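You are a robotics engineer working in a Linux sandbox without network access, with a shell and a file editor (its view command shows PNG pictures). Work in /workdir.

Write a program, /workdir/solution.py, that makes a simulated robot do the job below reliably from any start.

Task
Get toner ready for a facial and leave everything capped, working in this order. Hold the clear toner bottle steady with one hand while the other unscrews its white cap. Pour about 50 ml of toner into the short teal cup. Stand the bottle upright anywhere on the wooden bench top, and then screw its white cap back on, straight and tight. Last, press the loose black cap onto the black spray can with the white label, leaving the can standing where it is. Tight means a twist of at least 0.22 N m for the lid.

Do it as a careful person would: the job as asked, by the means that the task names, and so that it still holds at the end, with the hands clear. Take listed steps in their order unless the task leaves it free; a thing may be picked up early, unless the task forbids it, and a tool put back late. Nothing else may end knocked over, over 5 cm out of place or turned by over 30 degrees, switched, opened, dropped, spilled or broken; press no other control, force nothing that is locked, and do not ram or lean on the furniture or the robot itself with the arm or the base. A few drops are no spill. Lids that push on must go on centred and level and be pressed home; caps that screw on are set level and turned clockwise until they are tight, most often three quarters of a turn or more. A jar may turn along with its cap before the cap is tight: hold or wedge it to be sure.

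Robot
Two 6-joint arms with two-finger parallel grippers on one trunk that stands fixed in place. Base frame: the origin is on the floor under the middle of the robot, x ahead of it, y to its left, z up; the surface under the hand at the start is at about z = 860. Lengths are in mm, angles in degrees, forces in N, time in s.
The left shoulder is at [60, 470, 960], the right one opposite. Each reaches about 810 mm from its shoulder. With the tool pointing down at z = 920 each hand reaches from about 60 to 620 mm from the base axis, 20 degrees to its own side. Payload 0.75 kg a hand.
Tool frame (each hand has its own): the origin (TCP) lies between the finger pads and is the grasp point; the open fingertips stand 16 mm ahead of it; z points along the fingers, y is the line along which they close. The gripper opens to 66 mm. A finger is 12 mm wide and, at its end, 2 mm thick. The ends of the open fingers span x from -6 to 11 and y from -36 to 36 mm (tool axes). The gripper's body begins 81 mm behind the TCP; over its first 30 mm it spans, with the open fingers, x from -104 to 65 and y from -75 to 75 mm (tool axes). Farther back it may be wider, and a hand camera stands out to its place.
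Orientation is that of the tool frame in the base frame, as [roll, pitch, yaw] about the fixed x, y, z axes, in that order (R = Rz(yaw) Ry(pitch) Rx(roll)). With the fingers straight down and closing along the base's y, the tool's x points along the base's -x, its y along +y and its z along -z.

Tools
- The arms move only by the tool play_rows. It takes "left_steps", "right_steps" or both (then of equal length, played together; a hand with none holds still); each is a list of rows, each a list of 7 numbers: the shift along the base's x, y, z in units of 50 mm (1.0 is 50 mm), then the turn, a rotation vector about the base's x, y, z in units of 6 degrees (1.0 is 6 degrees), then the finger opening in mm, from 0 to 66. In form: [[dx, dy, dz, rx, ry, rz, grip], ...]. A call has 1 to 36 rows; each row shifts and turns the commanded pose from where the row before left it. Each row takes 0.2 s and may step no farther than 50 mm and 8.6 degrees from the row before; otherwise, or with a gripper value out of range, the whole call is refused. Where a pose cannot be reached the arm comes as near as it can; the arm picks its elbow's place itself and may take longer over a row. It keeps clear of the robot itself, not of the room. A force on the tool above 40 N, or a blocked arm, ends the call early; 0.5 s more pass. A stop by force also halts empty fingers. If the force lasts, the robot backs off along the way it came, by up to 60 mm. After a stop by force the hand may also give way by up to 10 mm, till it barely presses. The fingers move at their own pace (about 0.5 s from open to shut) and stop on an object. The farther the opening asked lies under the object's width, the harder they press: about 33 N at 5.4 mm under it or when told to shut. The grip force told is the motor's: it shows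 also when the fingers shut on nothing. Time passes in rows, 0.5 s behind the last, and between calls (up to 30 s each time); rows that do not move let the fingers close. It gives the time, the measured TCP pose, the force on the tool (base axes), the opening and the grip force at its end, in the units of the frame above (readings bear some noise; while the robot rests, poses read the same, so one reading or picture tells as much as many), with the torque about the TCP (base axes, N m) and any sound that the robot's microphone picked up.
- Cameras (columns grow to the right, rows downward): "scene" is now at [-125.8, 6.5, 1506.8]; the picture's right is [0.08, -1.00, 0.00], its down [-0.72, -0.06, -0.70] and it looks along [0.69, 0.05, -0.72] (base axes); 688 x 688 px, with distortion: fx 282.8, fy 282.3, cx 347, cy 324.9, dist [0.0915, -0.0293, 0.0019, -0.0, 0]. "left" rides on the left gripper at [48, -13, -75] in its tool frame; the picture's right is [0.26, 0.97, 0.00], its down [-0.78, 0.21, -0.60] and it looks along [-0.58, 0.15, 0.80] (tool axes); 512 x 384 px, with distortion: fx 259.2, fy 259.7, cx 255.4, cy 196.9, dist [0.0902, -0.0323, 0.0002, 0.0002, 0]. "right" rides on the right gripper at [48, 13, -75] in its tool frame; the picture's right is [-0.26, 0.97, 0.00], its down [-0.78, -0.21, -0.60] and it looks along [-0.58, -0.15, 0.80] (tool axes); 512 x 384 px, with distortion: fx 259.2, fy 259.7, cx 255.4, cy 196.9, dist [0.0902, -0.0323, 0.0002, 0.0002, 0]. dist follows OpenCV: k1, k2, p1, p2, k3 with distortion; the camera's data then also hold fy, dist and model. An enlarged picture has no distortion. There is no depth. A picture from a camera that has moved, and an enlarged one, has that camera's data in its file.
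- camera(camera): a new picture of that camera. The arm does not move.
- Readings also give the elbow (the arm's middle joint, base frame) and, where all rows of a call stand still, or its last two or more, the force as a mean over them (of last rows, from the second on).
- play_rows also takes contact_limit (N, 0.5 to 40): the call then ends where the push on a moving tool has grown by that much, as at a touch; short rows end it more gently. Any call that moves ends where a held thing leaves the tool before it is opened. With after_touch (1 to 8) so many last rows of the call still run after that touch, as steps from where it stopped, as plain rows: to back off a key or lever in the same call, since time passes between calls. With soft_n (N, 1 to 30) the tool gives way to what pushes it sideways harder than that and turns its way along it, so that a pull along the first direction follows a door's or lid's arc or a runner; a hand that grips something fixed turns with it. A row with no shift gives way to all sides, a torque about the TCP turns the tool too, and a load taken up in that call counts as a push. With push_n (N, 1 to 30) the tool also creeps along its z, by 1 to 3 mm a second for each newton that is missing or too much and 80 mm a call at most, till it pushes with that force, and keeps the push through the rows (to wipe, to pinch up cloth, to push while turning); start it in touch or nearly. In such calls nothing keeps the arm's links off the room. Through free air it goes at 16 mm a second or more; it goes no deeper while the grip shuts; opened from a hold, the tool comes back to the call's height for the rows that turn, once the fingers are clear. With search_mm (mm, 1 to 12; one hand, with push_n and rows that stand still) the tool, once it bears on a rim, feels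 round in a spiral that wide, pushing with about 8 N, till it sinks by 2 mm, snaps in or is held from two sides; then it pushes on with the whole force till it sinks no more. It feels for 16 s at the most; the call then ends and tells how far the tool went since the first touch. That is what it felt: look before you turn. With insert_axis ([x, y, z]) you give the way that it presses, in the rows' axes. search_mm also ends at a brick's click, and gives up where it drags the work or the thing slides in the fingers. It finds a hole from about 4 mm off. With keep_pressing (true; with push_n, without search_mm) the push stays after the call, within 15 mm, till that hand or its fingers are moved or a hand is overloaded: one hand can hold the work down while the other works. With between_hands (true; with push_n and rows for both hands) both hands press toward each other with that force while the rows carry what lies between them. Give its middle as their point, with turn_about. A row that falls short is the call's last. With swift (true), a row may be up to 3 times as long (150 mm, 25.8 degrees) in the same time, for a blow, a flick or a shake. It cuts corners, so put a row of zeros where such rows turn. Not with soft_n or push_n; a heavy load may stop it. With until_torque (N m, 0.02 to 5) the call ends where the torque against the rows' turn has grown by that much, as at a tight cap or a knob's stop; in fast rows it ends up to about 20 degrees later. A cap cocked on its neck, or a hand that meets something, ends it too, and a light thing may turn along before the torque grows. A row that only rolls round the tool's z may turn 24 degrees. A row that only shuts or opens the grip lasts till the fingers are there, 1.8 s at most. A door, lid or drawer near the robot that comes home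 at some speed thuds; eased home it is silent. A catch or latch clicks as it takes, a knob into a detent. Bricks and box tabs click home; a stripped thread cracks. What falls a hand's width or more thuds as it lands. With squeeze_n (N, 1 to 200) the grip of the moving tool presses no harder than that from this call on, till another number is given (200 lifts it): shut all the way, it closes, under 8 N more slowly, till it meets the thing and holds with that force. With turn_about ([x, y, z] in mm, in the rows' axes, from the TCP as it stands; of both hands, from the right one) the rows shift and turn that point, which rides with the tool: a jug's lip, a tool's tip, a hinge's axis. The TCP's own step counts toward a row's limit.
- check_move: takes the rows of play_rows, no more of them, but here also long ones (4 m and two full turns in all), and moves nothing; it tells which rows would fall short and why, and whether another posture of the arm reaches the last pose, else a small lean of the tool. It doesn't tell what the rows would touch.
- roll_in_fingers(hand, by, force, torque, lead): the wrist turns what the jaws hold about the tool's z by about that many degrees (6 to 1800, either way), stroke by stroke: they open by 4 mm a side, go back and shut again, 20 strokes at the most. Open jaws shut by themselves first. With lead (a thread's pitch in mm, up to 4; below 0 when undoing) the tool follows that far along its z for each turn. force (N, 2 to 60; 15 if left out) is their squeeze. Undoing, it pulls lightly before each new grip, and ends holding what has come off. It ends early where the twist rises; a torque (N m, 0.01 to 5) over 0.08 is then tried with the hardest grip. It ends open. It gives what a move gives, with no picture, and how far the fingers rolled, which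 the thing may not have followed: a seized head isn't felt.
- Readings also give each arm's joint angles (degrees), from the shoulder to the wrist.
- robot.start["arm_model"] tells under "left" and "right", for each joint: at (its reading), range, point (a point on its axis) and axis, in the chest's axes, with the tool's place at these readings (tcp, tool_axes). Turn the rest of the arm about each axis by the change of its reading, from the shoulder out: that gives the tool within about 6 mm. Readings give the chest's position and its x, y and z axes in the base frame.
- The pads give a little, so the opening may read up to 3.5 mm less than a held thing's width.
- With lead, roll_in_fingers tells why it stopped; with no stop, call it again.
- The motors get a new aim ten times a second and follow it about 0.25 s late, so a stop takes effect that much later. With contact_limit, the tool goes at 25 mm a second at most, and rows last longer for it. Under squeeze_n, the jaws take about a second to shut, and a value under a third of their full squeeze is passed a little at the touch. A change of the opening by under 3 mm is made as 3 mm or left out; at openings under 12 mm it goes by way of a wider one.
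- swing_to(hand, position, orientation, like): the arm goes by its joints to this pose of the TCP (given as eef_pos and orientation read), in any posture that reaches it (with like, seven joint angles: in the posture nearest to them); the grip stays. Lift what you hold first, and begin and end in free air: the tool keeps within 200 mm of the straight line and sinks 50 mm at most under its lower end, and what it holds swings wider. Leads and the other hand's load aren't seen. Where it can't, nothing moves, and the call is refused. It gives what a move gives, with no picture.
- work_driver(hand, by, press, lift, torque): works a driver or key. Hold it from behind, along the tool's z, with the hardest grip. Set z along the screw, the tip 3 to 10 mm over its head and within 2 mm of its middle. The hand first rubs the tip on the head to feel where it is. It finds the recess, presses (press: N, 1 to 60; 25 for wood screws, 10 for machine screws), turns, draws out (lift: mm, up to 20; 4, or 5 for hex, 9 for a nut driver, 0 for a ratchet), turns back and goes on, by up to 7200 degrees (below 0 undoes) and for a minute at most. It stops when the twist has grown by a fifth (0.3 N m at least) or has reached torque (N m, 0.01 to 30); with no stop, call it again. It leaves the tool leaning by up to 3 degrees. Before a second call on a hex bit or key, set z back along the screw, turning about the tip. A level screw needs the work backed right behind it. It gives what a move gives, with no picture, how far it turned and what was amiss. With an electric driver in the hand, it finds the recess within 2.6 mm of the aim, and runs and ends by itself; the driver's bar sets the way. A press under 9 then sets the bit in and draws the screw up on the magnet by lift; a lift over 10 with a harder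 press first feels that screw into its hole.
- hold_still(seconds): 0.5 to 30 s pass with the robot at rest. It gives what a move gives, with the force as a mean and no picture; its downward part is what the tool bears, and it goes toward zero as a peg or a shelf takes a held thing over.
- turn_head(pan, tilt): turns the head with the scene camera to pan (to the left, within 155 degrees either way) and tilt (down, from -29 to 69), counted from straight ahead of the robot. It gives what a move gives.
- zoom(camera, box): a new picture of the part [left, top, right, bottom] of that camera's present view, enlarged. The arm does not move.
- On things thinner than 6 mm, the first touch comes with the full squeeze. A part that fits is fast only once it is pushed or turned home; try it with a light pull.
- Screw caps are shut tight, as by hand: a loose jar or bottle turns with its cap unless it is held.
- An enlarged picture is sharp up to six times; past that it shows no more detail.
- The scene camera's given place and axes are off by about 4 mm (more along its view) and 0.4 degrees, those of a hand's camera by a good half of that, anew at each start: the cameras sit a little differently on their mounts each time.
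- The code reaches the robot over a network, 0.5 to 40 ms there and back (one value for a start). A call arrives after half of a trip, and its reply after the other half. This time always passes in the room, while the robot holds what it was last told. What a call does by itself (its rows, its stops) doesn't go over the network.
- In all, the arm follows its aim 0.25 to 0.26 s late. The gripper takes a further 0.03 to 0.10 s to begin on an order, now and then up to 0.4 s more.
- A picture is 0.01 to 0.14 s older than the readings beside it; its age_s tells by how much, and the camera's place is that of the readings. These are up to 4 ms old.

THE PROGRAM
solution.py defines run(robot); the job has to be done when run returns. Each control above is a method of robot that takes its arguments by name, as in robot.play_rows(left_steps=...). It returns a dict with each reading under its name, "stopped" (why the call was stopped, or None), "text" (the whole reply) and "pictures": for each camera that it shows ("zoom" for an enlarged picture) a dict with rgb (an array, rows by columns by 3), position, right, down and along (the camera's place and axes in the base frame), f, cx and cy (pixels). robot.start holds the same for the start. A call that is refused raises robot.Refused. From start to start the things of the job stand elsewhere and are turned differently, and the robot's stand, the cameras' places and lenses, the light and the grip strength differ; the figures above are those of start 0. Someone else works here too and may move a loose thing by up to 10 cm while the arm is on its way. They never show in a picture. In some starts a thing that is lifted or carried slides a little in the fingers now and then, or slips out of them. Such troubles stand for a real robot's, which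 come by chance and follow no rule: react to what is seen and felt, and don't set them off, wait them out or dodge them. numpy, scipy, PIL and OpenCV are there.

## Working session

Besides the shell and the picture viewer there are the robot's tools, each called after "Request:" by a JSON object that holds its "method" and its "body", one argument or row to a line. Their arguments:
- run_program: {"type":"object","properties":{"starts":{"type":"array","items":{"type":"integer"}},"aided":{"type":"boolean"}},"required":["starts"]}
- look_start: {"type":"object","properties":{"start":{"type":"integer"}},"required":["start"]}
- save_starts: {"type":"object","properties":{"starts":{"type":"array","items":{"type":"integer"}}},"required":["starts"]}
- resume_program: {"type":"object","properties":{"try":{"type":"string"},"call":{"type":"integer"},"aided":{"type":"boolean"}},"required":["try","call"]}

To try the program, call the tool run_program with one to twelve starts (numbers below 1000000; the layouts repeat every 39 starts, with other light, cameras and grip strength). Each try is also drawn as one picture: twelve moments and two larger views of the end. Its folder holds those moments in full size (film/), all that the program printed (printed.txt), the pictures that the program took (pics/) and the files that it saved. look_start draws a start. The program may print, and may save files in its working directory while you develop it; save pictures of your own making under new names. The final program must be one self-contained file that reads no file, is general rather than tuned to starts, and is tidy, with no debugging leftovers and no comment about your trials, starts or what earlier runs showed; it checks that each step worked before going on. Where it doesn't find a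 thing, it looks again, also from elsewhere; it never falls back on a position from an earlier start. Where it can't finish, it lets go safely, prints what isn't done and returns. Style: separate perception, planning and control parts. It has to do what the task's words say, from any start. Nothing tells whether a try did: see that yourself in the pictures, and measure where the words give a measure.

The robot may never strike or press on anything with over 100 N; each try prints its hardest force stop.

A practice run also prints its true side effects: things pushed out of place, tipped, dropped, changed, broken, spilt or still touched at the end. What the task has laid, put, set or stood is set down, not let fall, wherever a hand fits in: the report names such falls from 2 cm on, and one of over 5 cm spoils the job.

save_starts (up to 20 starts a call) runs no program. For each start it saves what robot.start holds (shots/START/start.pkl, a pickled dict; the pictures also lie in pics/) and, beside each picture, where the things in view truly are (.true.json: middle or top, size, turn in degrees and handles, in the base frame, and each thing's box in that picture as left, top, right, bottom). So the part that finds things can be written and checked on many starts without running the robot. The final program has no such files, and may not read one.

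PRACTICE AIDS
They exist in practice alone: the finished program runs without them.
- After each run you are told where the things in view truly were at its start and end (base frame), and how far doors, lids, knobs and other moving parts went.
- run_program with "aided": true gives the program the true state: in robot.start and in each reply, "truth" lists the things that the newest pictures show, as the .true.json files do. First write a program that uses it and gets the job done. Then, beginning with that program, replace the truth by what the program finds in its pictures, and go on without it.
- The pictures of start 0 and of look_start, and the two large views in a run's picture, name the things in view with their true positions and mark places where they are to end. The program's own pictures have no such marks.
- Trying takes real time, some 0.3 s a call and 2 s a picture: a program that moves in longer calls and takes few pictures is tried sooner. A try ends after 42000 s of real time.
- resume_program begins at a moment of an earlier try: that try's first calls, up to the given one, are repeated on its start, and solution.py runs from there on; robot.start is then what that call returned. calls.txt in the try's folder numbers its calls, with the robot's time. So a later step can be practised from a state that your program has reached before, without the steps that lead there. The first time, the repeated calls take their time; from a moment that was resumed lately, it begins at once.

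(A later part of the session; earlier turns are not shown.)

```bash
cd /workdir/dev; wc -l src/*; cat mk.sh; cat src/a_geom.py src/b_bench.py
```

```text
   295 src/a_geom.py
   196 src/b_bench.py
   199 src/c_shapes.py
   112 src/d_find.py
   165 src/d_world.py
   349 src/e_plan.py
   184 src/f_rig.py
   193 src/g_hands.py
   265 src/h_job.py
    81 src/z_dbg.py
  2039 total
cd /workdir/dev; cat src/[a-y]_*.py src/z_dbg.py $1 > ../solution.py; python3 -c "import ast;ast.parse(open('../solution.py').read())"
"""Toner for a facial: uncap the bottle, pour 50 ml, recap it, then cap the spray can.

Parts: geometry, perception, planning, control, and the job itself.
Lengths are in mm, angles in degrees, and all poses are in the robot's base frame.
"""
from collections import namedtuple

import cv2
import numpy as np
from scipy import ndimage
from scipy.optimize import brentq, least_squares
from scipy.spatial.transform import Rotation

BENCH_Z = 860.0
UP = np.array([0.0, 0.0, 1.0])
HANDS = ("left", "right")
OTHER = {"left": "right", "right": "left"}
OPEN, SHUT = 66.0, 0.0


class Trouble(Exception):
    """A step did not work out."""


class Stopped(Trouble):
    """The robot ended a motion early."""


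# ======================================================================================
# Geometry
# ======================================================================================

def unit(v):
    v = np.asarray(v, float)
    return v / np.linalg.norm(v, axis=-1, keepdims=True)


def turn(vector):
    """Rotation matrix of a rotation vector in degrees."""
    return cv2.Rodrigues(np.radians(np.asarray(vector, float)))[0]


def turn_vector(matrix):
    return Rotation.from_matrix(matrix).as_rotvec(degrees=True)


def turn_between(a, b):
    """The smallest rotation that takes direction a to direction b."""
    axis = np.cross(a, b)
    return turn(axis / (np.linalg.norm(axis) + 1e-12) * angle_between(a, b))


def angle_between(a, b):
    return np.degrees(np.arctan2(np.linalg.norm(np.cross(a, b)), np.dot(a, b)))


def about_y(angle):
    c, s = np.cos(np.radians(angle)), np.sin(np.radians(angle))
    return np.array([[c, 0, s], [0, 1, 0], [-s, 0, c]])


def about_z(angle):
    c, s = np.cos(np.radians(angle)), np.sin(np.radians(angle))
    return np.array([[c, -s, 0], [s, c, 0], [0, 0, 1]])


def heading(v):
    return np.degrees(np.arctan2(v[1], v[0]))


def on_bench(xy, height=0.0):
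    return np.array([xy[0], xy[1], BENCH_Z + height])


def box_distance(excess):
    """Signed distance from a box, given how far a point exceeds it along each axis."""
    return np.linalg.norm(np.maximum(excess, 0), axis=-1) + np.minimum(excess.max(-1), 0)


def tool_axes(azimuth, pitch, roll=0.0):
    """Tool frame that points along `azimuth` and `pitch` below level; its fingers close level at roll 0."""
    return about_z(azimuth) @ about_y(90 + pitch) @ about_z(roll)


class Pose(namedtuple("Pose", "p R")):
    """A frame: origin p, and its axes as the columns of R."""

    def __matmul__(self, other):
        return Pose(self.p + self.R @ other.p, self.R @ other.R)

    def inverse(self):
        return Pose(-self.R.T @ self.p, self.R.T)

    def apply(self, points):
        return self.p + np.asarray(points, float) @ self.R.T

    def shifted(self, shift):
        return Pose(self.p + shift, self.R)

    def turned(self, rotation, pivot):
        return Pose(pivot + rotation @ (self.p - pivot), rotation @ self.R)

    def step_to(self, other):
        """Shift and rotation vector that lead to another pose."""
        return np.r_[other.p - self.p, turn_vector(other.R @ self.R.T)]

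    def gap_to(self, other):
        step = self.step_to(other)
        return np.linalg.norm(step[:3]), np.linalg.norm(step[3:])

    def line_to(self, other, mm=20.0, degrees=5.0):
        """Evenly spaced poses on the straight way to another pose, that one included."""
        step, gap = self.step_to(other), self.gap_to(other)
        n = int(max(1, np.ceil(gap[0] / mm), np.ceil(gap[1] / degrees)))
        return [Pose(self.p + step[:3] * k / n, turn(step[3:] * k / n) @ self.R) for k in range(1, n + 1)]

    @property
    def axis(self):
        return self.R[:, 2]

    @property
    def azimuth(self):
        """Where a tool with level jaws points, seen from above."""
        return heading(self.R[:, 1]) - 90


def small_motion(x):
    return Pose(np.asarray(x[:3], float), turn(x[3:6]))


def standing(xy, height=0.0, azimuth=0.0):
    return Pose(on_bench(xy, height), about_z(azimuth))


def joint_line(a, b, step):
    """Evenly spaced joint readings from a to b, b included."""
    return list(np.linspace(a, b, int(np.abs(b - a).max() / step) + 2)[1:])


class Arm:
    """Kinematics of one arm. `error` holds what calibration finds: joint zeros, base, camera mount."""

    JOINTS = [0, 1, 3, 4, 5, 6]
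    COMPLIANCE = np.array([0.2, 0.24, 0.12, 0.42, 0.42, 0.42])  # degrees per N m
    ERROR_SPREAD = np.r_[1.5, 1.0, 1.0, 3.0, 3.0, 3.0, [1.5] * 3, [0.4] * 3, [2.3] * 3, [0.25] * 3]

    def __init__(self, start, hand):
        model = start["arm_model"][hand]
        points = np.array(model["point"])[self.JOINTS]
        at = np.array(model["at"])[self.JOINTS]
        upper = points[2] - points[1]
        self.hand = hand
        self.side = 1.0 if hand == "left" else -1.0
        self.sign = np.array([-self.side, 1, 1, -self.side, 1, -self.side])
        self.limits = np.array(model["range"])[self.JOINTS]
        self.shoulder = np.array(start["chest position"]) + points[1] @ np.array(start["chest axes"])
        self.upper = np.linalg.norm(upper)
        self.fore = np.linalg.norm(points[4] - points[2])
        self.tool = np.linalg.norm(np.array(model["tcp"]) - points[4])
        outward = about_z(self.sign[0] * at[0])[:, 0]
        self.crank = np.degrees(np.arctan2(upper @ outward, upper[2])) - at[1]
        self.error = np.zeros(18)

    def chain(self, q):
        """Tool pose, elbow and wrist of an arm without errors."""
        q = q * self.sign
        swivel = about_z(q[0])
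        forearm = swivel @ about_y(q[1] + q[2])
        elbow = self.shoulder + self.upper * (swivel @ about_y(q[1] + self.crank))[:, 2]
        wrist = elbow + self.fore * forearm[:, 2]
        axes = forearm @ about_z(q[3]) @ about_y(q[4]) @ about_z(q[5])
        return Pose(wrist + self.tool * axes[:, 2], axes), elbow, wrist

    def read_pose(self, q):
        return self.chain(q)[0]

    def unread(self, read_pose, near):
        """The joints, close to `near`, that are read as this pose."""
        return least_squares(lambda q: np.r_[self.read_pose(q).step_to(read_pose) * [1, 1, 1, 5, 5, 5], 0.1 * (q - near)],
                             near, max_nfev=4).x

    def _base(self, error):
        motion = small_motion(error[6:12])
        return Pose(motion.p + self.shoulder - motion.R @ self.shoulder, motion.R)

    def true_pose(self, q, error=None):
        error = self.error if error is None else error
        return self._base(error) @ self.read_pose(q + error[:6])

    def correction(self, q, error=None):
        """The motion that takes the tool from where it is read to where it truly is."""
        return self.true_pose(q, error) @ self.read_pose(q).inverse()

    def camera_pose(self, q, given, error=None):
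        error = self.error if error is None else error
        return self.correction(q, error) @ given @ small_motion(error[12:])

    def drag(self, q):
        """By how much a joint's command leads it, against friction and weight, as it turns down and up."""
        pose, elbow, wrist = self.chain(q)
        outward = about_z(self.sign[0] * q[0])[:, 0]
        load = outward @ (0.0083 * (elbow - self.shoulder) + 0.011 * (wrist - self.shoulder) + 0.62 * pose.axis)
        droop = 0.62 * np.cross(UP, pose.axis) @ (pose.R @ about_z(-self.sign[5] * q[5]))[:, 1]
        low = [-0.15, -0.5 - 0.28 * load, -0.75, -0.12, -0.1 - 0.7 * max(droop, 0), -0.08]
        high = [0.12, 0.25 - 0.085 * load, -0.03, 0.12, 0.05 - 0.4 * droop, 0.08]
        return np.array(low), np.array(high)

    def give(self, q, force):
        """By how much more the commands must lead the joints for the tool to exert a force."""
        pose = self.read_pose(q)
        levers = np.array([self.read_pose(q + 0.01 * joint).p - pose.p for joint in np.eye(6)]) / np.radians(0.01)
        return self.COMPLIANCE * (levers @ force) / 1000

    def postures(self, pose, margin=3.0):
        """All joint readings at which the tool truly has this pose."""
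        pose = self._base(self.error).inverse() @ pose
        wrist = pose.p - self.tool * pose.axis - self.shoulder
        reach = np.linalg.norm(wrist)
        if not 120 < reach < self.upper + self.fore - 3:
            return []
        rise = np.degrees(np.arctan2(np.hypot(wrist[0], wrist[1]), wrist[2]))
        at_shoulder = np.degrees(np.arccos((self.upper ** 2 + reach ** 2 - self.fore ** 2) / (2 * self.upper * reach)))
        at_wrist = np.degrees(np.arccos((self.fore ** 2 + reach ** 2 - self.upper ** 2) / (2 * self.fore * reach)))
        swivel, lift = heading(wrist), rise - at_shoulder - self.crank
        m = (about_z(swivel) @ about_y(rise + at_wrist)).T @ pose.R
        bend = np.degrees(np.arccos(np.clip(m[2, 2], -1, 1)))
        options = []
        for s in (1, -1):
            q = np.array([swivel, lift, rise + at_wrist - lift, heading(s * m[:2, 2]), s * bend,
                          heading([-s * m[2, 0], s * m[2, 1]])]) * self.sign - self.error[:6]
            if np.all(q > self.limits[:, 0] + margin) and np.all(q < self.limits[:, 1] - margin):
                options.append(q)
        return options

    def solve(self, pose, near, margin=3.0):
        return min(self.postures(pose, margin), key=lambda q: np.abs(q - near).sum(), default=None)

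    def trace(self, poses, start, jump=30.0, margin=3.0):
        """Joint readings along a path, or None where it leaves the reach or the posture."""
        path = [start]
        for pose in poses:
            q = self.solve(pose, path[-1], margin)
            if q is None or np.abs(q - path[-1]).max() > jump:
                return None
            path.append(q)
        return path[1:]


class View:
    """A picture and the pose of its camera (x right, y down, z along)."""

    def __init__(self, picture, pose=None):
        self.picture = picture
        self.rgb = picture["rgb"]
        self.size = np.array(self.rgb.shape[1::-1])
        self.focal = np.array([picture["f"], picture.get("fy", picture["f"])])
        self.centre = np.array([picture["cx"], picture["cy"]])
        self.dist = np.array(picture.get("dist", np.zeros(5)), float)
        u, _, vt = np.linalg.svd(np.column_stack([picture["right"], picture["down"], picture["along"]]))
        self.given = Pose(np.array(picture["position"], float), u @ vt)
        self.pose = self.given if pose is None else pose

    def at(self, pose):
        return View(self.picture, pose)

    def project(self, points):
        d = (np.asarray(points, float) - self.pose.p) @ self.pose.R
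        depth = np.maximum(d[..., 2], 1e-3)
        x, y = d[..., 0] / depth, d[..., 1] / depth
        k1, k2, p1, p2 = self.dist[:4]
        r2 = np.minimum(x * x + y * y, 3.0)
        gain = 1 + r2 * (k1 + r2 * k2)
        bent = [x * gain + 2 * p1 * x * y + p2 * (r2 + 2 * x * x), y * gain + p1 * (r2 + 2 * y * y) + 2 * p2 * x * y]
        return np.stack(bent, -1) * self.focal + self.centre

    def inside(self, pixels, border=1.0):
        return np.all((pixels > border) & (pixels < self.size - 1 - border), axis=-1)

    def rays(self, pixels):
        pixels = np.asarray(pixels, float)
        matrix = np.array([[self.focal[0], 0, self.centre[0]], [0, self.focal[1], self.centre[1]], [0, 0, 1]])
        flat = cv2.undistortPoints(pixels.reshape(-1, 1, 2), matrix, self.dist).reshape(pixels.shape)
        return unit(np.concatenate([flat, np.ones(pixels.shape[:-1] + (1,))], -1) @ self.pose.R.T)

    def sample(self, points, image=None):
        """The image's values at a 2-d array of points in space, and which of them lie in the picture."""
        pixels = np.clip(self.project(points), -1e4, 1e4).astype(np.float32)
        values = cv2.remap(self.rgb if image is None else image, pixels[..., 0], pixels[..., 1], cv2.INTER_LINEAR)
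        return values, self.inside(pixels)


def meet_level(origin, rays, z):
    return origin + rays * ((z - origin[2]) / rays[..., 2:])


# ======================================================================================
# Perception: the bench top as a map, and calibration of arms and cameras against it
# ======================================================================================

def blur(image, sigma):
    return cv2.GaussianBlur(image, (0, 0), sigma)


def square(n):
    return np.ones((n, n), np.uint8)


def log_colour(rgb, sigma=1.0):
    """Red over green, green over blue, and brightness, all as logarithms."""
    log = np.log(blur(rgb.astype(np.float32), sigma) + 6)
    return np.stack([log[..., 0] - log[..., 1], log[..., 1] - log[..., 2], log.mean(-1)], -1)


def wood_colour(colour, valid=True):
    """The log colour of the bench in this picture, or None if it shows no bench."""
    likely = valid & (np.abs(colour[..., 0] - 0.27) < 0.19) & (np.abs(colour[..., 1] - 0.4) < 0.3) & (colour[..., 2] > 3.9)
    return np.median(colour[likely], 0) if likely.sum() > 500 else None


def wood_mask(rgb, valid=True):
    colour = log_colour(rgb)
    wood = wood_colour(colour, valid)
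    if wood is None:
        return np.zeros(rgb.shape[:2], bool)
    mask = valid & np.all(np.abs(colour - wood) < [0.075, 0.13, 0.75], axis=-1)
    return cv2.morphologyEx(mask.astype(np.uint8), cv2.MORPH_CLOSE, square(3)) > 0


def wood_grain(rgb, valid):
    """The grain of a flattened picture, freed of light and shade, and where there is any."""
    mask = cv2.erode(wood_mask(rgb, valid).astype(np.uint8), square(7)).astype(np.float32)
    grey = np.log(rgb.astype(np.float32).mean(-1) + 6) * mask

    def smooth(image, sigma):
        return blur(image, sigma) / (blur(mask, sigma) + 1e-4)

    detail = (smooth(grey, 1.1) - smooth(grey, 5)) * mask
    return np.clip(detail / np.sqrt(smooth(detail ** 2, 12) + 2e-5), -2.5, 2.5), mask > 0


class GrainMap:
    """The bench's grain at 1 mm a cell, as the scene camera sees it from its given pose."""

    def __init__(self, views):
        x, y = np.meshgrid(np.arange(230, 720.0), np.arange(-480, 720.0), indexing="ij")
        self.points = np.stack([x, y, np.full_like(x, BENCH_Z)], -1)
        self.eye = views[0].given.p
        layers = [wood_grain(*view.at(view.given).sample(self.points, blur(view.rgb, 0.6))) for view in views]
        count = np.sum([mask for _, mask in layers], 0)
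        self.mask = count > 0
        self.grain = (np.sum([grain for grain, _ in layers], 0) / np.maximum(count, 1)).astype(np.float32)
        self.slopes = np.dstack([self.grain, *np.gradient(self.grain)])

    def _flatten(self, view):
        rgb, valid = view.sample(self.points)
        rays = self.points - view.pose.p
        distance = np.linalg.norm(rays, axis=-1)
        sharp = distance ** 2 < -3.5 * rays[..., 2] * view.focal[0]
        return wood_grain(rgb, valid & sharp & (rays @ view.pose.axis > 0.5 * distance))

    def _match_patches(self, view, search, twists, half=36):
        """Pairs of bench points: where the view puts a patch of grain, and where the map has it."""
        grain, mask = self._flatten(view)
        padded = np.pad(self.grain, search + half)
        cover = cv2.blur(mask.astype(np.float32), (2 * half, 2 * half), borderType=cv2.BORDER_CONSTANT)
        cells = np.argwhere(cover[::24, ::24] > 0.55) * 24
        pairs = []
        for i, j in cells[::max(1, len(cells) // 45)]:
            window = padded[i:i + 2 * (search + half), j:j + 2 * (search + half)]
            peaks = []
            for twist in twists:
                warp = cv2.getRotationMatrix2D((float(j), float(i)), twist, 1)
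                warp[:, 2] += (half - j, half - i)
                patch = cv2.warpAffine(grain, warp, (2 * half, 2 * half))
                _, best, _, (column, row) = cv2.minMaxLoc(cv2.matchTemplate(window, patch, cv2.TM_CCORR))
                peaks.append((best / (patch ** 2).sum(), row - search, column - search))
            pairs.append([self.points[i, j], self.points[i, j] + [*max(peaks)[1:], 0]])
        return np.array(pairs).reshape(-1, 2, 3)

    def _align_patches(self, view, search, twists, tolerance):
        pairs = self._match_patches(view, search, twists)
        if len(pairs) < 5:
            return None
        seen, mapped = pairs[:, 0], pairs[:, 1]
        affine, good = cv2.estimateAffine2D(seen[:, :2].copy(), mapped[:, :2].copy(), ransacReprojThreshold=tolerance)
        if affine is None:
            return None

        def misfit(x):
            hits = meet_level(view.pose.p + x[:3], (seen - view.pose.p) @ turn(x[3:]).T, BENCH_Z)
            return (hits - mapped)[:, :2] * [1, 0.4]

        good, x = good[:, 0] > 0, np.zeros(6)
        for _ in range(2):
            if good.sum() < 5:
                return None
            x = least_squares(lambda x: np.r_[misfit(x)[good].ravel(), x / [15, 15, 15, 4, 4, 4]], x, loss="soft_l1").x
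            good = np.linalg.norm(misfit(x), axis=1) < 0.6 * tolerance
        return view.at(Pose(view.pose.p + x[:3], turn(x[3:]) @ view.pose.R))

    def _align_pixels(self, view):
        """Gauss-Newton on the grain itself. Gives the view, its correlation and the bench points used."""
        grain, mask = self._flatten(view)
        mask = cv2.erode((mask & self.mask).astype(np.uint8), square(3))[::2, ::2] > 0
        count = mask.sum() // 100 * 100
        if count < 1500:
            return view, 0.0, None
        values = grain[::2, ::2][mask][:count]
        rays = self.points[::2, ::2][mask][:count] - view.pose.p
        origin, rotation = view.pose.p, np.eye(3)
        for _ in range(15):
            hits = meet_level(origin, rays @ rotation.T, BENCH_Z)
            cells = (hits - self.points[0, 0]).astype(np.float32).reshape(-1, 100, 3)
            found = cv2.remap(self.slopes, cells[..., 1], cells[..., 0], cv2.INTER_LINEAR).reshape(-1, 3)
            arms = hits - origin
            slope = np.c_[found[:, 1:], -(found[:, 1:] * arms[:, :2]).sum(1) / arms[:, 2]]
            jacobian = np.c_[slope, np.radians(np.cross(arms, slope))]
            misfit = values - found[:, 0]
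            weighted = jacobian / (1 + (misfit[:, None] / 0.8) ** 2)
            step = 1.5 * np.linalg.solve(weighted.T @ jacobian + np.eye(6), weighted.T @ misfit)
            origin, rotation = origin + step[:3], turn(step[3:]) @ rotation
            if np.abs(step).max() < 0.01:
                break
        return view.at(Pose(origin, rotation @ view.pose.R)), np.corrcoef(values, found[:, 0])[0, 1], hits

    def tie(self, view):
        """Rays to the same bench points from a hand camera (its own axes) and from the scene camera."""
        for search, twists, tolerance in ((70, np.arange(-10, 10.1, 2.5), 6), (14, [0], 3)):
            view = self._align_patches(view, search, twists, tolerance)
            if view is None:
                return None
        for _ in range(2):
            view, correlation, hits = self._align_pixels(view)
        if correlation < 0.55:
            return None
        hits = hits[np.linspace(0, len(hits) - 1, 41).astype(int)]
        return (hits - view.pose.p) @ view.pose.R, hits - self.eye


class Calibration:
    """Finds the errors of both arms and all cameras from hand pictures tied to the grain map."""

    Tie = namedtuple("Tie", "hand joints given hand_rays scene_rays")
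    SCENE_SPREAD = np.r_[[4.0] * 3, [0.4] * 3]

    def __init__(self, arms):
        self.arms = arms
        self.scene_error = np.zeros(6)
        self.grain_map = None
        self.ties = []

    def scene_view(self, picture):
        view = View(picture)
        return view.at(Pose(view.given.p + self.scene_error[:3], turn(self.scene_error[3:]) @ view.given.R))

    def hand_view(self, hand, joints, picture):
        view = View(picture)
        return view.at(self.arms[hand].camera_pose(joints, view.given))

    def add(self, hand, joints, picture):
        """Uses a hand picture if its bench can be matched; tells whether it could."""
        view = self.hand_view(hand, joints, picture)
        rays = self.grain_map.tie(view)
        if rays is not None:
            self.ties.append(self.Tie(hand, joints, view.given, *rays))
            self._fit()
        return rays is not None

    def count(self, hand):
        return sum(tie.hand == hand for tie in self.ties)

    def misfit(self, tie, scene_error, arm_error):
        camera = self.arms[tie.hand].camera_pose(tie.joints, tie.given, arm_error)
        by_hand = meet_level(camera.p, tie.hand_rays @ camera.R.T, BENCH_Z)
        by_scene = meet_level(self.grain_map.eye + scene_error[:3], tie.scene_rays @ turn(scene_error[3:]).T, BENCH_Z)
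        return (by_hand - by_scene)[:, :2].ravel()

    def _fit(self):
        spread = np.r_[self.SCENE_SPREAD, Arm.ERROR_SPREAD, Arm.ERROR_SPREAD]
        parts = {"left": slice(6, 24), "right": slice(24, 42)}

        def residuals(x):
            return np.concatenate([self.misfit(tie, x[:6], x[parts[tie.hand]]) / 1.5 for tie in self.ties] + [x / spread])

        x = np.r_[self.scene_error, self.arms["left"].error, self.arms["right"].error]
        x = least_squares(residuals, x, x_scale=spread, max_nfev=6).x
        self.scene_error = x[:6]
        for hand in HANDS:
            self.arms[hand].error = x[parts[hand]]
```

```bash
cd /workdir/dev; cat src/c_shapes.py src/d_find.py
```

```text
# ======================================================================================
# Perception: the things of the job as turned shapes, fitted to their outlines in pictures
# ======================================================================================

# How the inner side of an edge differs from the outer one, as weights on log red, green and blue.
PALE, DARK, TEAL, COOL = (-0.3, 0, 1.3), (-0.6, -0.4, 0), (-1.0, 0.5, 0.5), (-1.5, 0, 1.5)

# Log colours of surfaces, counted from that of the bench.
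WHITE, CLEAR, GREEN_BLUE = (-0.16, -0.26, 0.28), (-0.19, -0.26, -0.05), (-0.79, -0.21, -0.4)
GLOSSY_BLACK, MATT_BLACK = (-0.17, -0.28, -1.1), (-0.07, -0.15, -1.1)

Band = namedtuple("Band", "low high colour")
Side = namedtuple("Side", "low high look")
Ring = namedtuple("Ring", "radius height facing look")


class Shape:
    """A turned shape: its profile (height, radius), its bands of colour and the edges that it shows.

    A Side is the silhouette between two heights. A Ring is a circular edge whose outer side lies
    `facing` (1: beyond a top face, -1: below a bottom face, 0: outward from a flat ring).
    """

    def __init__(self, name, profile, bands, edges):
        self.name = name
        self.heights, self.radii = np.array(profile, float).T
        self.height, self.radius = self.heights[-1], self.radii.max()
        self.bands, self.edges = bands, edges
        self.skin = self.wall(np.linspace(0, self.height, 2 + int(self.height / 12)), np.arange(0, 360, 30))

    def radius_at(self, z):
        return np.interp(z, self.heights, self.radii)

    def wall(self, heights, bearings):
        z, angle = (a.ravel() for a in np.meshgrid(heights, np.radians(bearings)))
        return np.c_[self.radius_at(z) * np.cos(angle), self.radius_at(z) * np.sin(angle), z]

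    def distance(self, points):
        """Roughly how far points (in the shape's frame) lie outside it."""
        z = points[..., 2]
        return box_distance(np.stack([np.hypot(points[..., 0], points[..., 1]) - self.radius_at(z),
                                      np.maximum(-z, z - self.height)], -1))

    def outline(self, eye):
        """Edge points seen from `eye` (all in the shape's frame), their tangents, outward ways and looks."""
        bearing, distance = np.arctan2(eye[1], eye[0]), np.hypot(eye[0], eye[1]) + 1e-6
        rows = []
        for edge in self.edges:
            if isinstance(edge, Side):
                z = np.tile(np.arange(edge.low, edge.high + 0.1, 1.5), 2)
                r = self.radius_at(z)
                slope = self.radius_at(z + 0.5) - self.radius_at(z - 0.5)
                cosine = (r + slope * (eye[2] - z)) / distance
                angle = bearing + np.arccos(np.clip(cosine, -1, 1)) * np.repeat([1, -1], len(z) // 2)
                radial = np.c_[np.cos(angle), np.sin(angle), 0 * z]
                tangent, outward, keep = radial * slope[:, None] + UP, radial - slope[:, None] * UP, np.abs(cosine) < 0.95
            else:
                angle = np.linspace(0, 2 * np.pi, int(max(16, 3.5 * edge.radius)), endpoint=False)
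                r, z = np.full_like(angle, edge.radius), np.full_like(angle, edge.height)
                radial = np.c_[np.cos(angle), np.sin(angle), 0 * z]
                wall_seen = distance * np.cos(angle - bearing) > edge.radius
                face_seen = (eye[2] - edge.height) * edge.facing > 0
                keep = (wall_seen != face_seen) | (edge.facing == 0)
                tangent, outward = np.cross(UP, radial), radial + edge.facing * UP
            points = radial * r[:, None] + z[:, None] * UP
            rows.append(np.c_[points, tangent, outward, np.tile(edge.look, (len(z), 1))][keep])
        rows = np.concatenate(rows)
        rows = rows[self.distance(sight_lines(rows[:, :3], eye)).min(1) > -0.7]
        return rows[:, :3], rows[:, 3:6], rows[:, 6:9], rows[:, 9:]


def sight_lines(points, eye):
    """Points along the way from each point toward the eye."""
    way = eye - points
    length = np.linalg.norm(way, axis=-1, keepdims=True)
    return points[:, None] + (way / length * np.minimum(length - 25, 450))[:, None] * np.linspace(0.075, 1, 56)[:, None] ** 2


BOTTLE_BODY = [(0, 22.0), (3, 25.0), (88, 25.0), (95, 23.6), (104, 19.5), (113, 14.5), (118, 12.7)]
BOTTLE_BANDS = [Band(4, 14, CLEAR), Band(35, 65, WHITE), Band(88, 110, CLEAR)]
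BOTTLE_EDGES = [Side(6, 78, COOL), Ring(22.7, 0.5, -1, COOL)]
COLLAR_SEAT, LID_SEAT, MOUTH = 119.3, 123.0, 138.0
COLLAR_EDGES = [Ring(14.9, COLLAR_SEAT + 2, 1, PALE), Ring(14.9, COLLAR_SEAT, -1, PALE)]

BOTTLE = Shape("toner bottle", BOTTLE_BODY + [(LID_SEAT - 0.1, 12.7), (LID_SEAT, 14.9), (141, 14.9)],
               BOTTLE_BANDS + [Band(126, 140, WHITE)], BOTTLE_EDGES + [Side(125, 139, PALE), Ring(14.9, 141, 1, PALE)])
OPEN_BOTTLE = Shape("open bottle", BOTTLE_BODY + [(121, 11.0), (MOUTH, 11.0)], BOTTLE_BANDS, BOTTLE_EDGES + COLLAR_EDGES)
COLLAR = Shape("bottle's collar", [(0, 14.9), (2, 14.9)], [], [Ring(14.9, 2, 1, PALE), Ring(14.9, 0, -1, PALE)])
LID = Shape("white cap", [(0, 14.9), (18, 14.9)], [Band(3, 17, WHITE)],
            [Side(2, 16, PALE), Ring(14.9, 18, 1, PALE), Ring(14.9, 0, -1, PALE)])
CAN = Shape("spray can", [(0, 19.5), (2, 21.9), (83, 21.9), (90, 19.8), (98, 15.5), (104, 11.2), (108, 10.5),
                          (108.1, 5.6), (122, 5.6)],
            [Band(25, 70, WHITE), Band(86, 102, GLOSSY_BLACK), Band(112, 121, WHITE)],
            [Side(82, 102, DARK), Side(20, 78, COOL), Side(3, 12, DARK), Side(110, 120.5, PALE),
             Ring(5.6, 122, 1, PALE), Ring(20.0, 0.3, -1, DARK)])
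CAP = Shape("black cap", [(0, 21.6), (48.8, 21.6)], [Band(4, 22, MATT_BLACK), Band(28, 48, MATT_BLACK)],
            [Side(2, 47, DARK), Ring(21.6, 48.8, 1, DARK), Ring(21.6, 0.2, -1, DARK)])
CAPPED_CAN = Shape("capped can", [(0, 19.5), (2, 21.9), (83, 21.9), (90, 21.6), (139.5, 21.6)],
                   [Band(25, 70, WHITE), Band(94, 138, MATT_BLACK)],
                   [Side(92, 137, DARK), Side(20, 78, COOL), Side(3, 12, DARK), Ring(21.6, 139.5, 1, DARK), Ring(20.0, 0.3, -1, DARK)])
CUP = Shape("teal cup", [(0, 29.4), (69.3, 35.8)], [Band(6, 30, GREEN_BLUE), Band(40, 66, GREEN_BLUE)],
            [Side(3, 67, TEAL), Ring(35.8, 69.3, 1, TEAL), Ring(29.4, 0, -1, TEAL)])

CUP_FLOOR = 4.5

# support: the part of the visible outline that has an edge; share: the part of the outline that is visible
Fit = namedtuple("Fit", "pose support share")


class EdgeFinder:
    """Looks for a shape's edges in one view. `hidden` tells which points in space are inside other things."""

    def __init__(self, view, hidden=None):
        self.view, self.hidden = view, hidden
        self.log = np.log(blur(view.rgb.astype(np.float32), 1.0) + 12)

    def search(self, shape, pose, reach):
        """Edge points (shape's frame), picture normals, pixels found, weights, and pixels per mm."""
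        view = self.view
        points, tangents, outward, looks = shape.outline(pose.inverse().apply(view.pose.p))
        world = pose.apply(points)
        pixels = view.project(world)
        scale = view.focal[0] / np.linalg.norm(world - view.pose.p, axis=1)
        keep = view.inside(pixels, 6)
        if self.hidden is not None:
            keep &= ~self.hidden(sight_lines(world, view.pose.p)).any(1)
        if not keep.any():
            return None
        points, tangents, outward, looks, world, pixels, scale = (
            a[keep] for a in (points, tangents, outward, looks, world, pixels, scale))
        along = unit(view.project(world + 0.1 * tangents @ pose.R.T) - pixels)
        normals = along[:, ::-1] * [1, -1]
        normals *= np.sign(((view.project(world + 0.1 * outward @ pose.R.T) - pixels) * normals).sum(1))[:, None]
        count = int(np.ceil(max(reach * np.median(scale), 2.5) * 2))
        offsets = np.arange(-count - 3, count + 4) / 2
        strip = 0
        for aside in (-1.5, 0, 1.5):
            grid = (pixels[:, None] + aside * along[:, None] + offsets[:, None] * normals[:, None]).astype(np.float32)
            strip = strip + cv2.remap(self.log, grid[..., 0], grid[..., 1], cv2.INTER_LINEAR, borderMode=cv2.BORDER_REPLICATE)
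        signal = np.einsum("nkc,nc->nk", strip / 3, looks)
        contrast = signal[:, :-6] - signal[:, 6:]
        offsets = offsets[3:-3]
        best = np.argmax(contrast * (1 - 0.4 * (offsets / offsets[-1]) ** 2), axis=1)
        peak = contrast[np.arange(len(best)), best]
        near = (np.abs(offsets - offsets[best, None]) <= 2) * np.maximum(contrast - 0.6 * peak[:, None], 0) + 1e-9
        found = pixels + normals * ((near * offsets).sum(1) / near.sum(1))[:, None]
        return points, normals, found, np.clip((peak - 0.05) / 0.12, 0, 1), scale


STANDING = (30, 30, 1e-3, 1e-3, 1e-3)
LOOSE = (15, 15, 15, 8, 8)


def fit_shape(shape, guess, finders, spread=STANDING, reaches=(6, 3, 1.5, 1), carriers=None):
    """The pose near `guess` at which the shape's edges fit the pictures.

    `spread` is how far shift and tilt may be from the guess. With `carriers` (a tool pose for each
    picture) the shape rides in the hand, and the poses are in the tool's frame.
    """
    spread, pivot = np.array(spread, float), np.array([0, 0, shape.height / 2])
    carriers = carriers or [Pose(np.zeros(3), np.eye(3))] * len(finders)

    def placed(x):
        return guess @ Pose(np.zeros(3), np.eye(3)).turned(turn([x[3], x[4], 0]), pivot).shifted(x[:3])

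    def misfit(x):
        return np.concatenate([((finder.view.project((carrier @ placed(x)).apply(points)) - found) * normals).sum(1) / scale
                               for finder, carrier, (points, normals, found, _, scale) in edges])

    x = np.zeros(5)
    for reach in reaches:
        edges = [(finder, carrier, finder.search(shape, carrier @ placed(x), reach)) for finder, carrier in zip(finders, carriers)]
        edges = [edge for edge in edges if edge[2] is not None]
        if not edges:
            return Fit(guess, 0.0, 0.0)
        strength = np.concatenate([edge[2][3] for edge in edges])
        noise = np.concatenate([0.6 + 1.5 / edge[2][4] for edge in edges])
        for width in (reach, reach / 2, reach / 3):
            weight = np.sqrt(strength / (1 + (misfit(x) / (width * noise)) ** 2) ** 2) / noise
            x = least_squares(lambda x: np.r_[misfit(x) * weight, x / spread], x, x_scale=spread, max_nfev=3).x
    whole = sum(len(shape.outline((carrier @ placed(x)).inverse().apply(finder.view.pose.p))[0]) for finder, carrier, _ in edges)
    return Fit(placed(x), np.mean(strength * (np.abs(misfit(x)) < noise)), len(strength) / whole)


def best_fit(shape, guess, shifts, finders, **options):
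    """Like fit_shape, but a poor fit is also tried from the guess moved by each of these shifts."""
    best = fit_shape(shape, guess, finders, **options)
    for shift in shifts:
        if best.support < 0.9:
            fit = fit_shape(shape, guess.shifted(shift), finders, **options)
            best = fit if fit.support > best.support + 0.04 else best
    return best


def in_depth(view, pose):
    """Shifts over the bench toward a camera and away from it, which a picture hardly tells apart."""
    return np.outer([-11, 11], unit((pose.p - view.pose.p) * [1, 1, 0]))


def colour_match(shape, view, colour, attitude, places):
    """For each place, how well the picture's colours suit the shape standing or lying there."""
    eye = attitude.shifted(places.mean(0)).inverse().apply(view.pose.p)
    rim, _, outward, _ = shape.outline(eye)
    beside = (rim + 5 * unit(outward))[::max(1, len(rim) // 24)]
    total = 0
    for band in shape.bands:
        spread = np.array([0.08, 0.14, 0.25]) + 0.17 * np.abs(band.colour)
        likeness = np.exp(-0.5 * (((colour - band.colour) / spread) ** 2).sum(-1)).astype(np.float32)
        face = shape.wall(np.linspace(band.low, band.high, 3), heading(eye) + np.array([-45, -15, 15, 45]))
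        if band.high > shape.height - 4 and eye[2] > shape.height:
            face = np.r_[face, shape.wall([shape.height], np.arange(0, 360, 45)) * [0.7, 0.7, 1]]
        around = beside[np.abs(beside[:, 2] - np.clip(beside[:, 2], band.low, band.high)) < 12]
        for points, weight in ((face, 1.0), (around, -0.6)):
            if len(points):
                total = total + weight * view.sample(places[:, None] + attitude.apply(points), likeness)[0].mean(1)
    return total / len(shape.bands)


def search_shape(shape, view, centre, radius, hidden=None, attitudes=(standing((0, 0)),)):
    """The best fit of a shape on the bench within `radius` of `centre`, or None if it isn't seen there."""
    colour = log_colour(view.rgb)
    wood = wood_colour(colour)
    if wood is None:
        return None
    colour -= wood
    x, y = np.meshgrid(*[np.arange(-radius, radius + 1, 4.0)] * 2)
    places = np.c_[x.ravel() + centre[0], y.ravel() + centre[1], 0 * x.ravel()]
    peaks = []
    for attitude in attitudes:
        match = colour_match(shape, view, colour, attitude, places).reshape(x.shape)
        for k in np.flatnonzero((match == ndimage.maximum_filter(match, 7)) & (match > 0.3)):
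            peaks.append((match.flat[k], attitude, places[k]))
    finder, best, best_worth = EdgeFinder(view, hidden), None, 0.0
    for _, attitude, place in sorted(peaks, key=lambda peak: -peak[0])[:4]:
        spread = STANDING if abs(attitude.axis[2]) > 0.9 else LOOSE
        guess = attitude.shifted(place)
        fit = best_fit(shape, guess, in_depth(view, guess), [finder], spread=spread, reaches=(8, 4, 2, 1.2))
        if fit.support > 0.64 and fit.share > 0.45:
            match = colour_match(shape, view, colour, fit.pose, np.zeros((1, 3)))[0]
            if match > 0.3 and match * fit.support > best_worth:
                best, best_worth = fit, match * fit.support
    return best


class Clutter:
    """Where things of unknown shape may be: the space that no view has seen through to bare wood."""

    CORNER, CELL, CELLS = np.array([200.0, -440.0, BENCH_Z + 5]), 8.0, (72, 145, 20)

    def __init__(self, views):
        self.points = self.CORNER + self.CELL * np.moveaxis(np.indices(self.CELLS), 0, -1)
        flat = self.points.reshape(self.CELLS[0], -1, 3)
        solid = np.ones(flat.shape[:2], bool)
        for view in views:
            wood, inside = view.sample(flat, cv2.erode(wood_mask(view.rgb).astype(np.uint8), square(3)) * np.uint8(255))
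            rays = unit(flat - view.pose.p)
            solid &= ~((wood > 200) & inside & (rays[..., 2] < -0.35) & (rays @ view.pose.axis > 0.5))
        self.solid = solid.reshape(self.CELLS)
        self.front = self.points[np.argmax(self.solid[:, :, 0].mean(1) < 0.5), 0, 0, 0]
        self.solid[self.points[..., 0] < self.front + 30] = False
        self.field = None

    def settle(self, known):
        """Takes out the known things (shape: pose) and what rests on nothing, and measures distances."""
        for shape, pose in known.items():
            self.solid[np.linalg.norm((self.points - pose.p)[..., :2], axis=-1) < shape.radius + 16] = False
        labels, _ = ndimage.label(self.solid)
        ground = cv2.morphologyEx(self.solid[:, :, 0].astype(np.uint8), cv2.MORPH_OPEN, square(2)) > 0
        self.solid &= np.isin(labels, labels[:, :, 0][ground])
        self.field = self.CELL * ndimage.distance_transform_edt(np.pad(~self.solid, ((0, 0), (0, 0), (0, 14)), constant_values=True))

    def distance(self, points):
        cells = (points.reshape(-1, 3) - self.CORNER).T / self.CELL
        within = ndimage.map_coordinates(self.field, cells, order=1, mode="nearest").reshape(points.shape[:-1])
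        return within + np.maximum(self.CORNER[0] - points[..., 0], 0)


def cup_inner_radius(height):
    return 27.0 + 0.095 * (height - CUP_FLOOR)


def cup_volume(level):
    """Millilitres in the cup at a level above the bench."""
    low, high = cup_inner_radius(CUP_FLOOR), cup_inner_radius(level)
    return max(0.0, np.pi * (level - CUP_FLOOR) * (low * low + low * high + high * high) / 3000)


def far_wall(cup, eye, levels):
    """Points on the cup's inner wall across from the eye, a row for each level, and which show over the rim."""
    eye = cup.inverse().apply(eye)
    z, angle = np.meshgrid(levels, np.radians(heading(-eye) + np.linspace(-50, 50, 41)), indexing="ij")
    points = np.stack([cup_inner_radius(z) * np.cos(angle), cup_inner_radius(z) * np.sin(angle), z], -1)
    at_rim = meet_level(eye, points - eye, CUP.height)
    return cup.apply(points), np.hypot(at_rim[..., 0], at_rim[..., 1]) < cup_inner_radius(CUP.height) - 2


def read_level(view, cup):
    """The level at which the teal inner wall gives way to grey liquid, and the contrast of that edge."""
    levels = np.arange(0, 62, 0.1)
    points, shown = far_wall(cup, view.pose.p, levels)
    redness = view.sample(points, log_colour(view.rgb)[..., 0])[0]

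    def contrast(gap):
        return [np.median(step[ok]) if ok.sum() > 8 else 0.0 for step, ok in zip(redness[:-gap] - redness[gap:], shown)]

    coarse = np.r_[np.zeros(15), contrast(30), np.zeros(15)]
    fine = np.r_[np.zeros(7), contrast(14), np.zeros(7)]
    best = int(np.argmax(coarse + fine))
    return levels[best], max(coarse[best], fine[best])
```

```bash
cd /workdir/dev; cat src/d_world.py
```

```text
# ======================================================================================
# Perception: what is where
# ======================================================================================

# A held thing: its shape, and its pose in the tool's frame.
Load = namedtuple("Load", "shape grip")


def box_skin(box):
    lines = [np.linspace(low, high, 2 + int((high - low) / 19)) for low, high in box]
    points = np.stack(np.meshgrid(*lines), -1).reshape(-1, 3)
    return points[np.isclose(points[..., None], box).any((1, 2))]


class Body:
    """The room that an arm takes up at given joints."""

    # Finger rail, motor, bracket and camera, in the tool's frame.
    BOXES = np.array([(-28, 28, -76, 76, -98, -72), (-38, 32, -27, 27, -140, -75), (-112, -35, -25, 25, -140, -95),
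                      (30, 65, -25, 25, -92, -70)], float).reshape(-1, 3, 2)
    SKIN = np.concatenate([box_skin(box) for box in BOXES])

    def __init__(self, arm, q, width, load=None):
        self.tool, self.width, self.load = arm.true_pose(q), width, load
        _, elbow, wrist = arm.chain(q + arm.error[:6])
        self.links = [(arm.shoulder, elbow, 45.0), (elbow, wrist, 40.0), (wrist, self.tool.apply([0, 0, -150]), 38.0)]

    @staticmethod
    def finger_size(back):
        """Half the breadth, and the thickness, of a finger this far behind its tip."""
        return 8.5 + 0.3 * back, 3.0 + 0.34 * back

    def balls(self):
        """Middles and radii of balls that cover hand and arm, without the fingers."""
        middles = [self.tool.apply(self.SKIN)] + [np.linspace(a, b, 9) for a, b, _ in self.links]
        return np.concatenate(middles), np.r_[np.zeros(len(self.SKIN)), np.repeat([r for _, _, r in self.links], 9)]

    def finger_points(self):
        back, across, outer, side = (a.ravel() for a in np.meshgrid([0, 15, 32, 50, 70], [-1, 0, 1], [0, 1], [-1, 1]))
        breadth, thickness = self.finger_size(back)
        return self.tool.apply(np.c_[2 + across * breadth, side * (self.width / 2 + outer * thickness), 16 - back])

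    def load_points(self):
        return (self.tool @ self.load.grip).apply(self.load.shape.skin) if self.load else np.empty((0, 3))

    def distance(self, points, ignored=()):
        local = self.tool.inverse().apply(points)
        back, aside = 16 - local[..., 2], np.abs(local[..., 1]) - self.width / 2
        breadth, thickness = self.finger_size(np.clip(back, 0, 88))
        parts = [box_distance(np.stack([np.abs(local[..., 0] - 2) - breadth, np.maximum(-aside, aside - thickness),
                                        np.maximum(-back, back - 88)], -1))]
        parts += [box_distance(np.maximum(box[:, 0] - local, local - box[:, 1])) for box in self.BOXES]
        for a, b, radius in self.links:
            along = np.clip((points - a) @ (b - a) / ((b - a) @ (b - a)), 0, 1)
            parts.append(np.linalg.norm(points - a - along[..., None] * (b - a), axis=-1) - radius)
        if self.load and self.load.shape not in ignored:
            parts.append(self.load.shape.distance(self.load.grip.inverse().apply(local)))
        return np.min(parts, 0)


class World:
    """What is known of the things on the bench and in the hands."""

    def __init__(self, rig):
        self.rig = rig
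        self.places = {}
        self.loads = dict.fromkeys(HANDS)
        self.clutter = None

    def body(self, hand):
        return Body(self.rig.arms[hand], self.rig.joints(hand), self.rig.width(hand), self.loads[hand])

    def held_pose(self, hand):
        return self.rig.pose(hand) @ self.loads[hand].grip

    def distance(self, points, ignored=()):
        """How far points are from the known things on the bench."""
        return np.min([np.full(points.shape[:-1], 1e3)] + [shape.distance(place.inverse().apply(points))
                                                          for shape, place in self.places.items() if shape not in ignored], 0)

    def hider(self, ignored=(), bodies=None):
        """A test for points that lie inside the arms or the known things."""
        bodies = [self.body(hand) for hand in HANDS] if bodies is None else bodies
        return lambda points: np.min([self.distance(points, ignored)] + [body.distance(points, ignored) for body in bodies], 0) < 1


def visible_share(shape, pose, view, hidden):
    points = pose.apply(shape.outline(pose.inverse().apply(view.pose.p))[0])[::3]
    return np.mean(view.inside(view.project(points), 6) & ~hidden(sight_lines(points, view.pose.p)).any(1))


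class Eyes:
    """Takes pictures, without moving the arms, and keeps the world up to date."""

    TILES = [(x, y) for x in (340, 560) for y in (-260, 0, 260, 480)]
    SLIDE = (2.5, 0.7, 6, 1, 5)  # a held thing hardly shifts or tips toward a finger

    def __init__(self, rig, world):
        self.rig, self.world = rig, world

    def tiles(self):
        return [self.rig.zoom("scene", on_bench(tile), 150) for tile in self.TILES]

    def close_up(self, camera, shape, pose):
        return self.rig.zoom(camera, pose.apply([0, 0, shape.height / 2]), np.hypot(shape.height / 2, shape.radius) + 14)

    def look(self, shape, guess, cameras=("scene",), spread=STANDING, within=()):
        """The shape's pose near a guess, by the first camera that shows it; None if none does."""
        hidden = self.world.hider((shape, *within))
        for camera in cameras:
            if visible_share(shape, guess, self.rig.lens(camera), hidden) > 0.3:
                finder = EdgeFinder(self.close_up(camera, shape, guess), hidden)
                fit = fit_shape(shape, guess, [finder], spread, reaches=(8, 4, 2, 1))
                if fit.support > 0.6 and fit.share > 0.25:
                    return fit.pose
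        return None

    def search(self, shape, views, centres, radius, attitudes=(standing((0, 0)),)):
        """The likeliest pose of a shape in these views, or None."""
        hidden = self.world.hider((shape,))
        fits = [search_shape(shape, view, centre, radius, hidden, attitudes) for view, centre in zip(views, centres)]
        fits = [fit for fit in fits if fit and self.world.distance(fit.pose.apply([0, 0, shape.height / 2]), (shape,)) > 8]
        return max(fits, key=lambda fit: fit.support * min(fit.share, 0.7)).pose if fits else None

    def search_around(self, shape, point, camera="scene", **options):
        return self.search(shape, [self.rig.zoom(camera, on_bench(point, shape.height / 2), 190)], [point], 140, **options)

    def doubtful(self, skipped=None):
        """The things on the bench that are in plain view of the scene camera, but not where they were."""
        places = {shape: place for shape, place in self.world.places.items() if shape is not skipped}
        if not places:
            return []
        middles = np.array([place.apply([0, 0, shape.height / 2]) for shape, place in places.items()])
        centre = (middles.min(0) + middles.max(0)) / 2
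        view = self.rig.zoom("scene", centre, np.linalg.norm(middles - centre, axis=1).max() + 90)
        shapes = []
        for shape, place in places.items():
            hidden = self.world.hider((shape,))
            if visible_share(shape, place, view, hidden) > 0.45:
                fit = fit_shape(shape, place, [EdgeFinder(view, hidden)], reaches=(5, 2.5, 1.5))
                if fit.support < 0.6 or np.linalg.norm(fit.pose.p - place.p) > 5:
                    shapes.append(shape)
        return shapes

    def check_grip(self, hand, cameras=("scene",), spread=SLIDE):
        """Measures anew how the held thing sits in the fingers; tells whether it was seen."""
        shape, grip = self.world.loads[hand]
        tool, hidden = self.rig.pose(hand), self.world.hider((shape,))
        finders = [EdgeFinder(self.close_up(camera, shape, tool @ grip), hidden) for camera in cameras
                   if visible_share(shape, tool @ grip, self.rig.lens(camera), hidden) > 0.2]
        fit = fit_shape(shape, grip, finders, spread, (10, 5, 2.5, 1.5, 1), [tool] * len(finders))
        if fit.support > 0.5:
            self.world.loads[hand] = Load(shape, fit.pose)
        return fit.support > 0.5

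    def volume(self, camera, cup):
        """Millilitres in the cup (0 if no liquid shows) and its pose in this view; None if it has gone."""
        view = self.close_up(camera, CUP, cup)
        fit = fit_shape(CUP, cup, [EdgeFinder(view, self.world.hider((CUP,)))], (8, 8, 3, 0.3, 0.3))
        if fit.support < 0.5:
            return None
        level, contrast = read_level(view, fit.pose)
        return cup_volume(level) if contrast > 0.28 else 0.0, fit.pose
```

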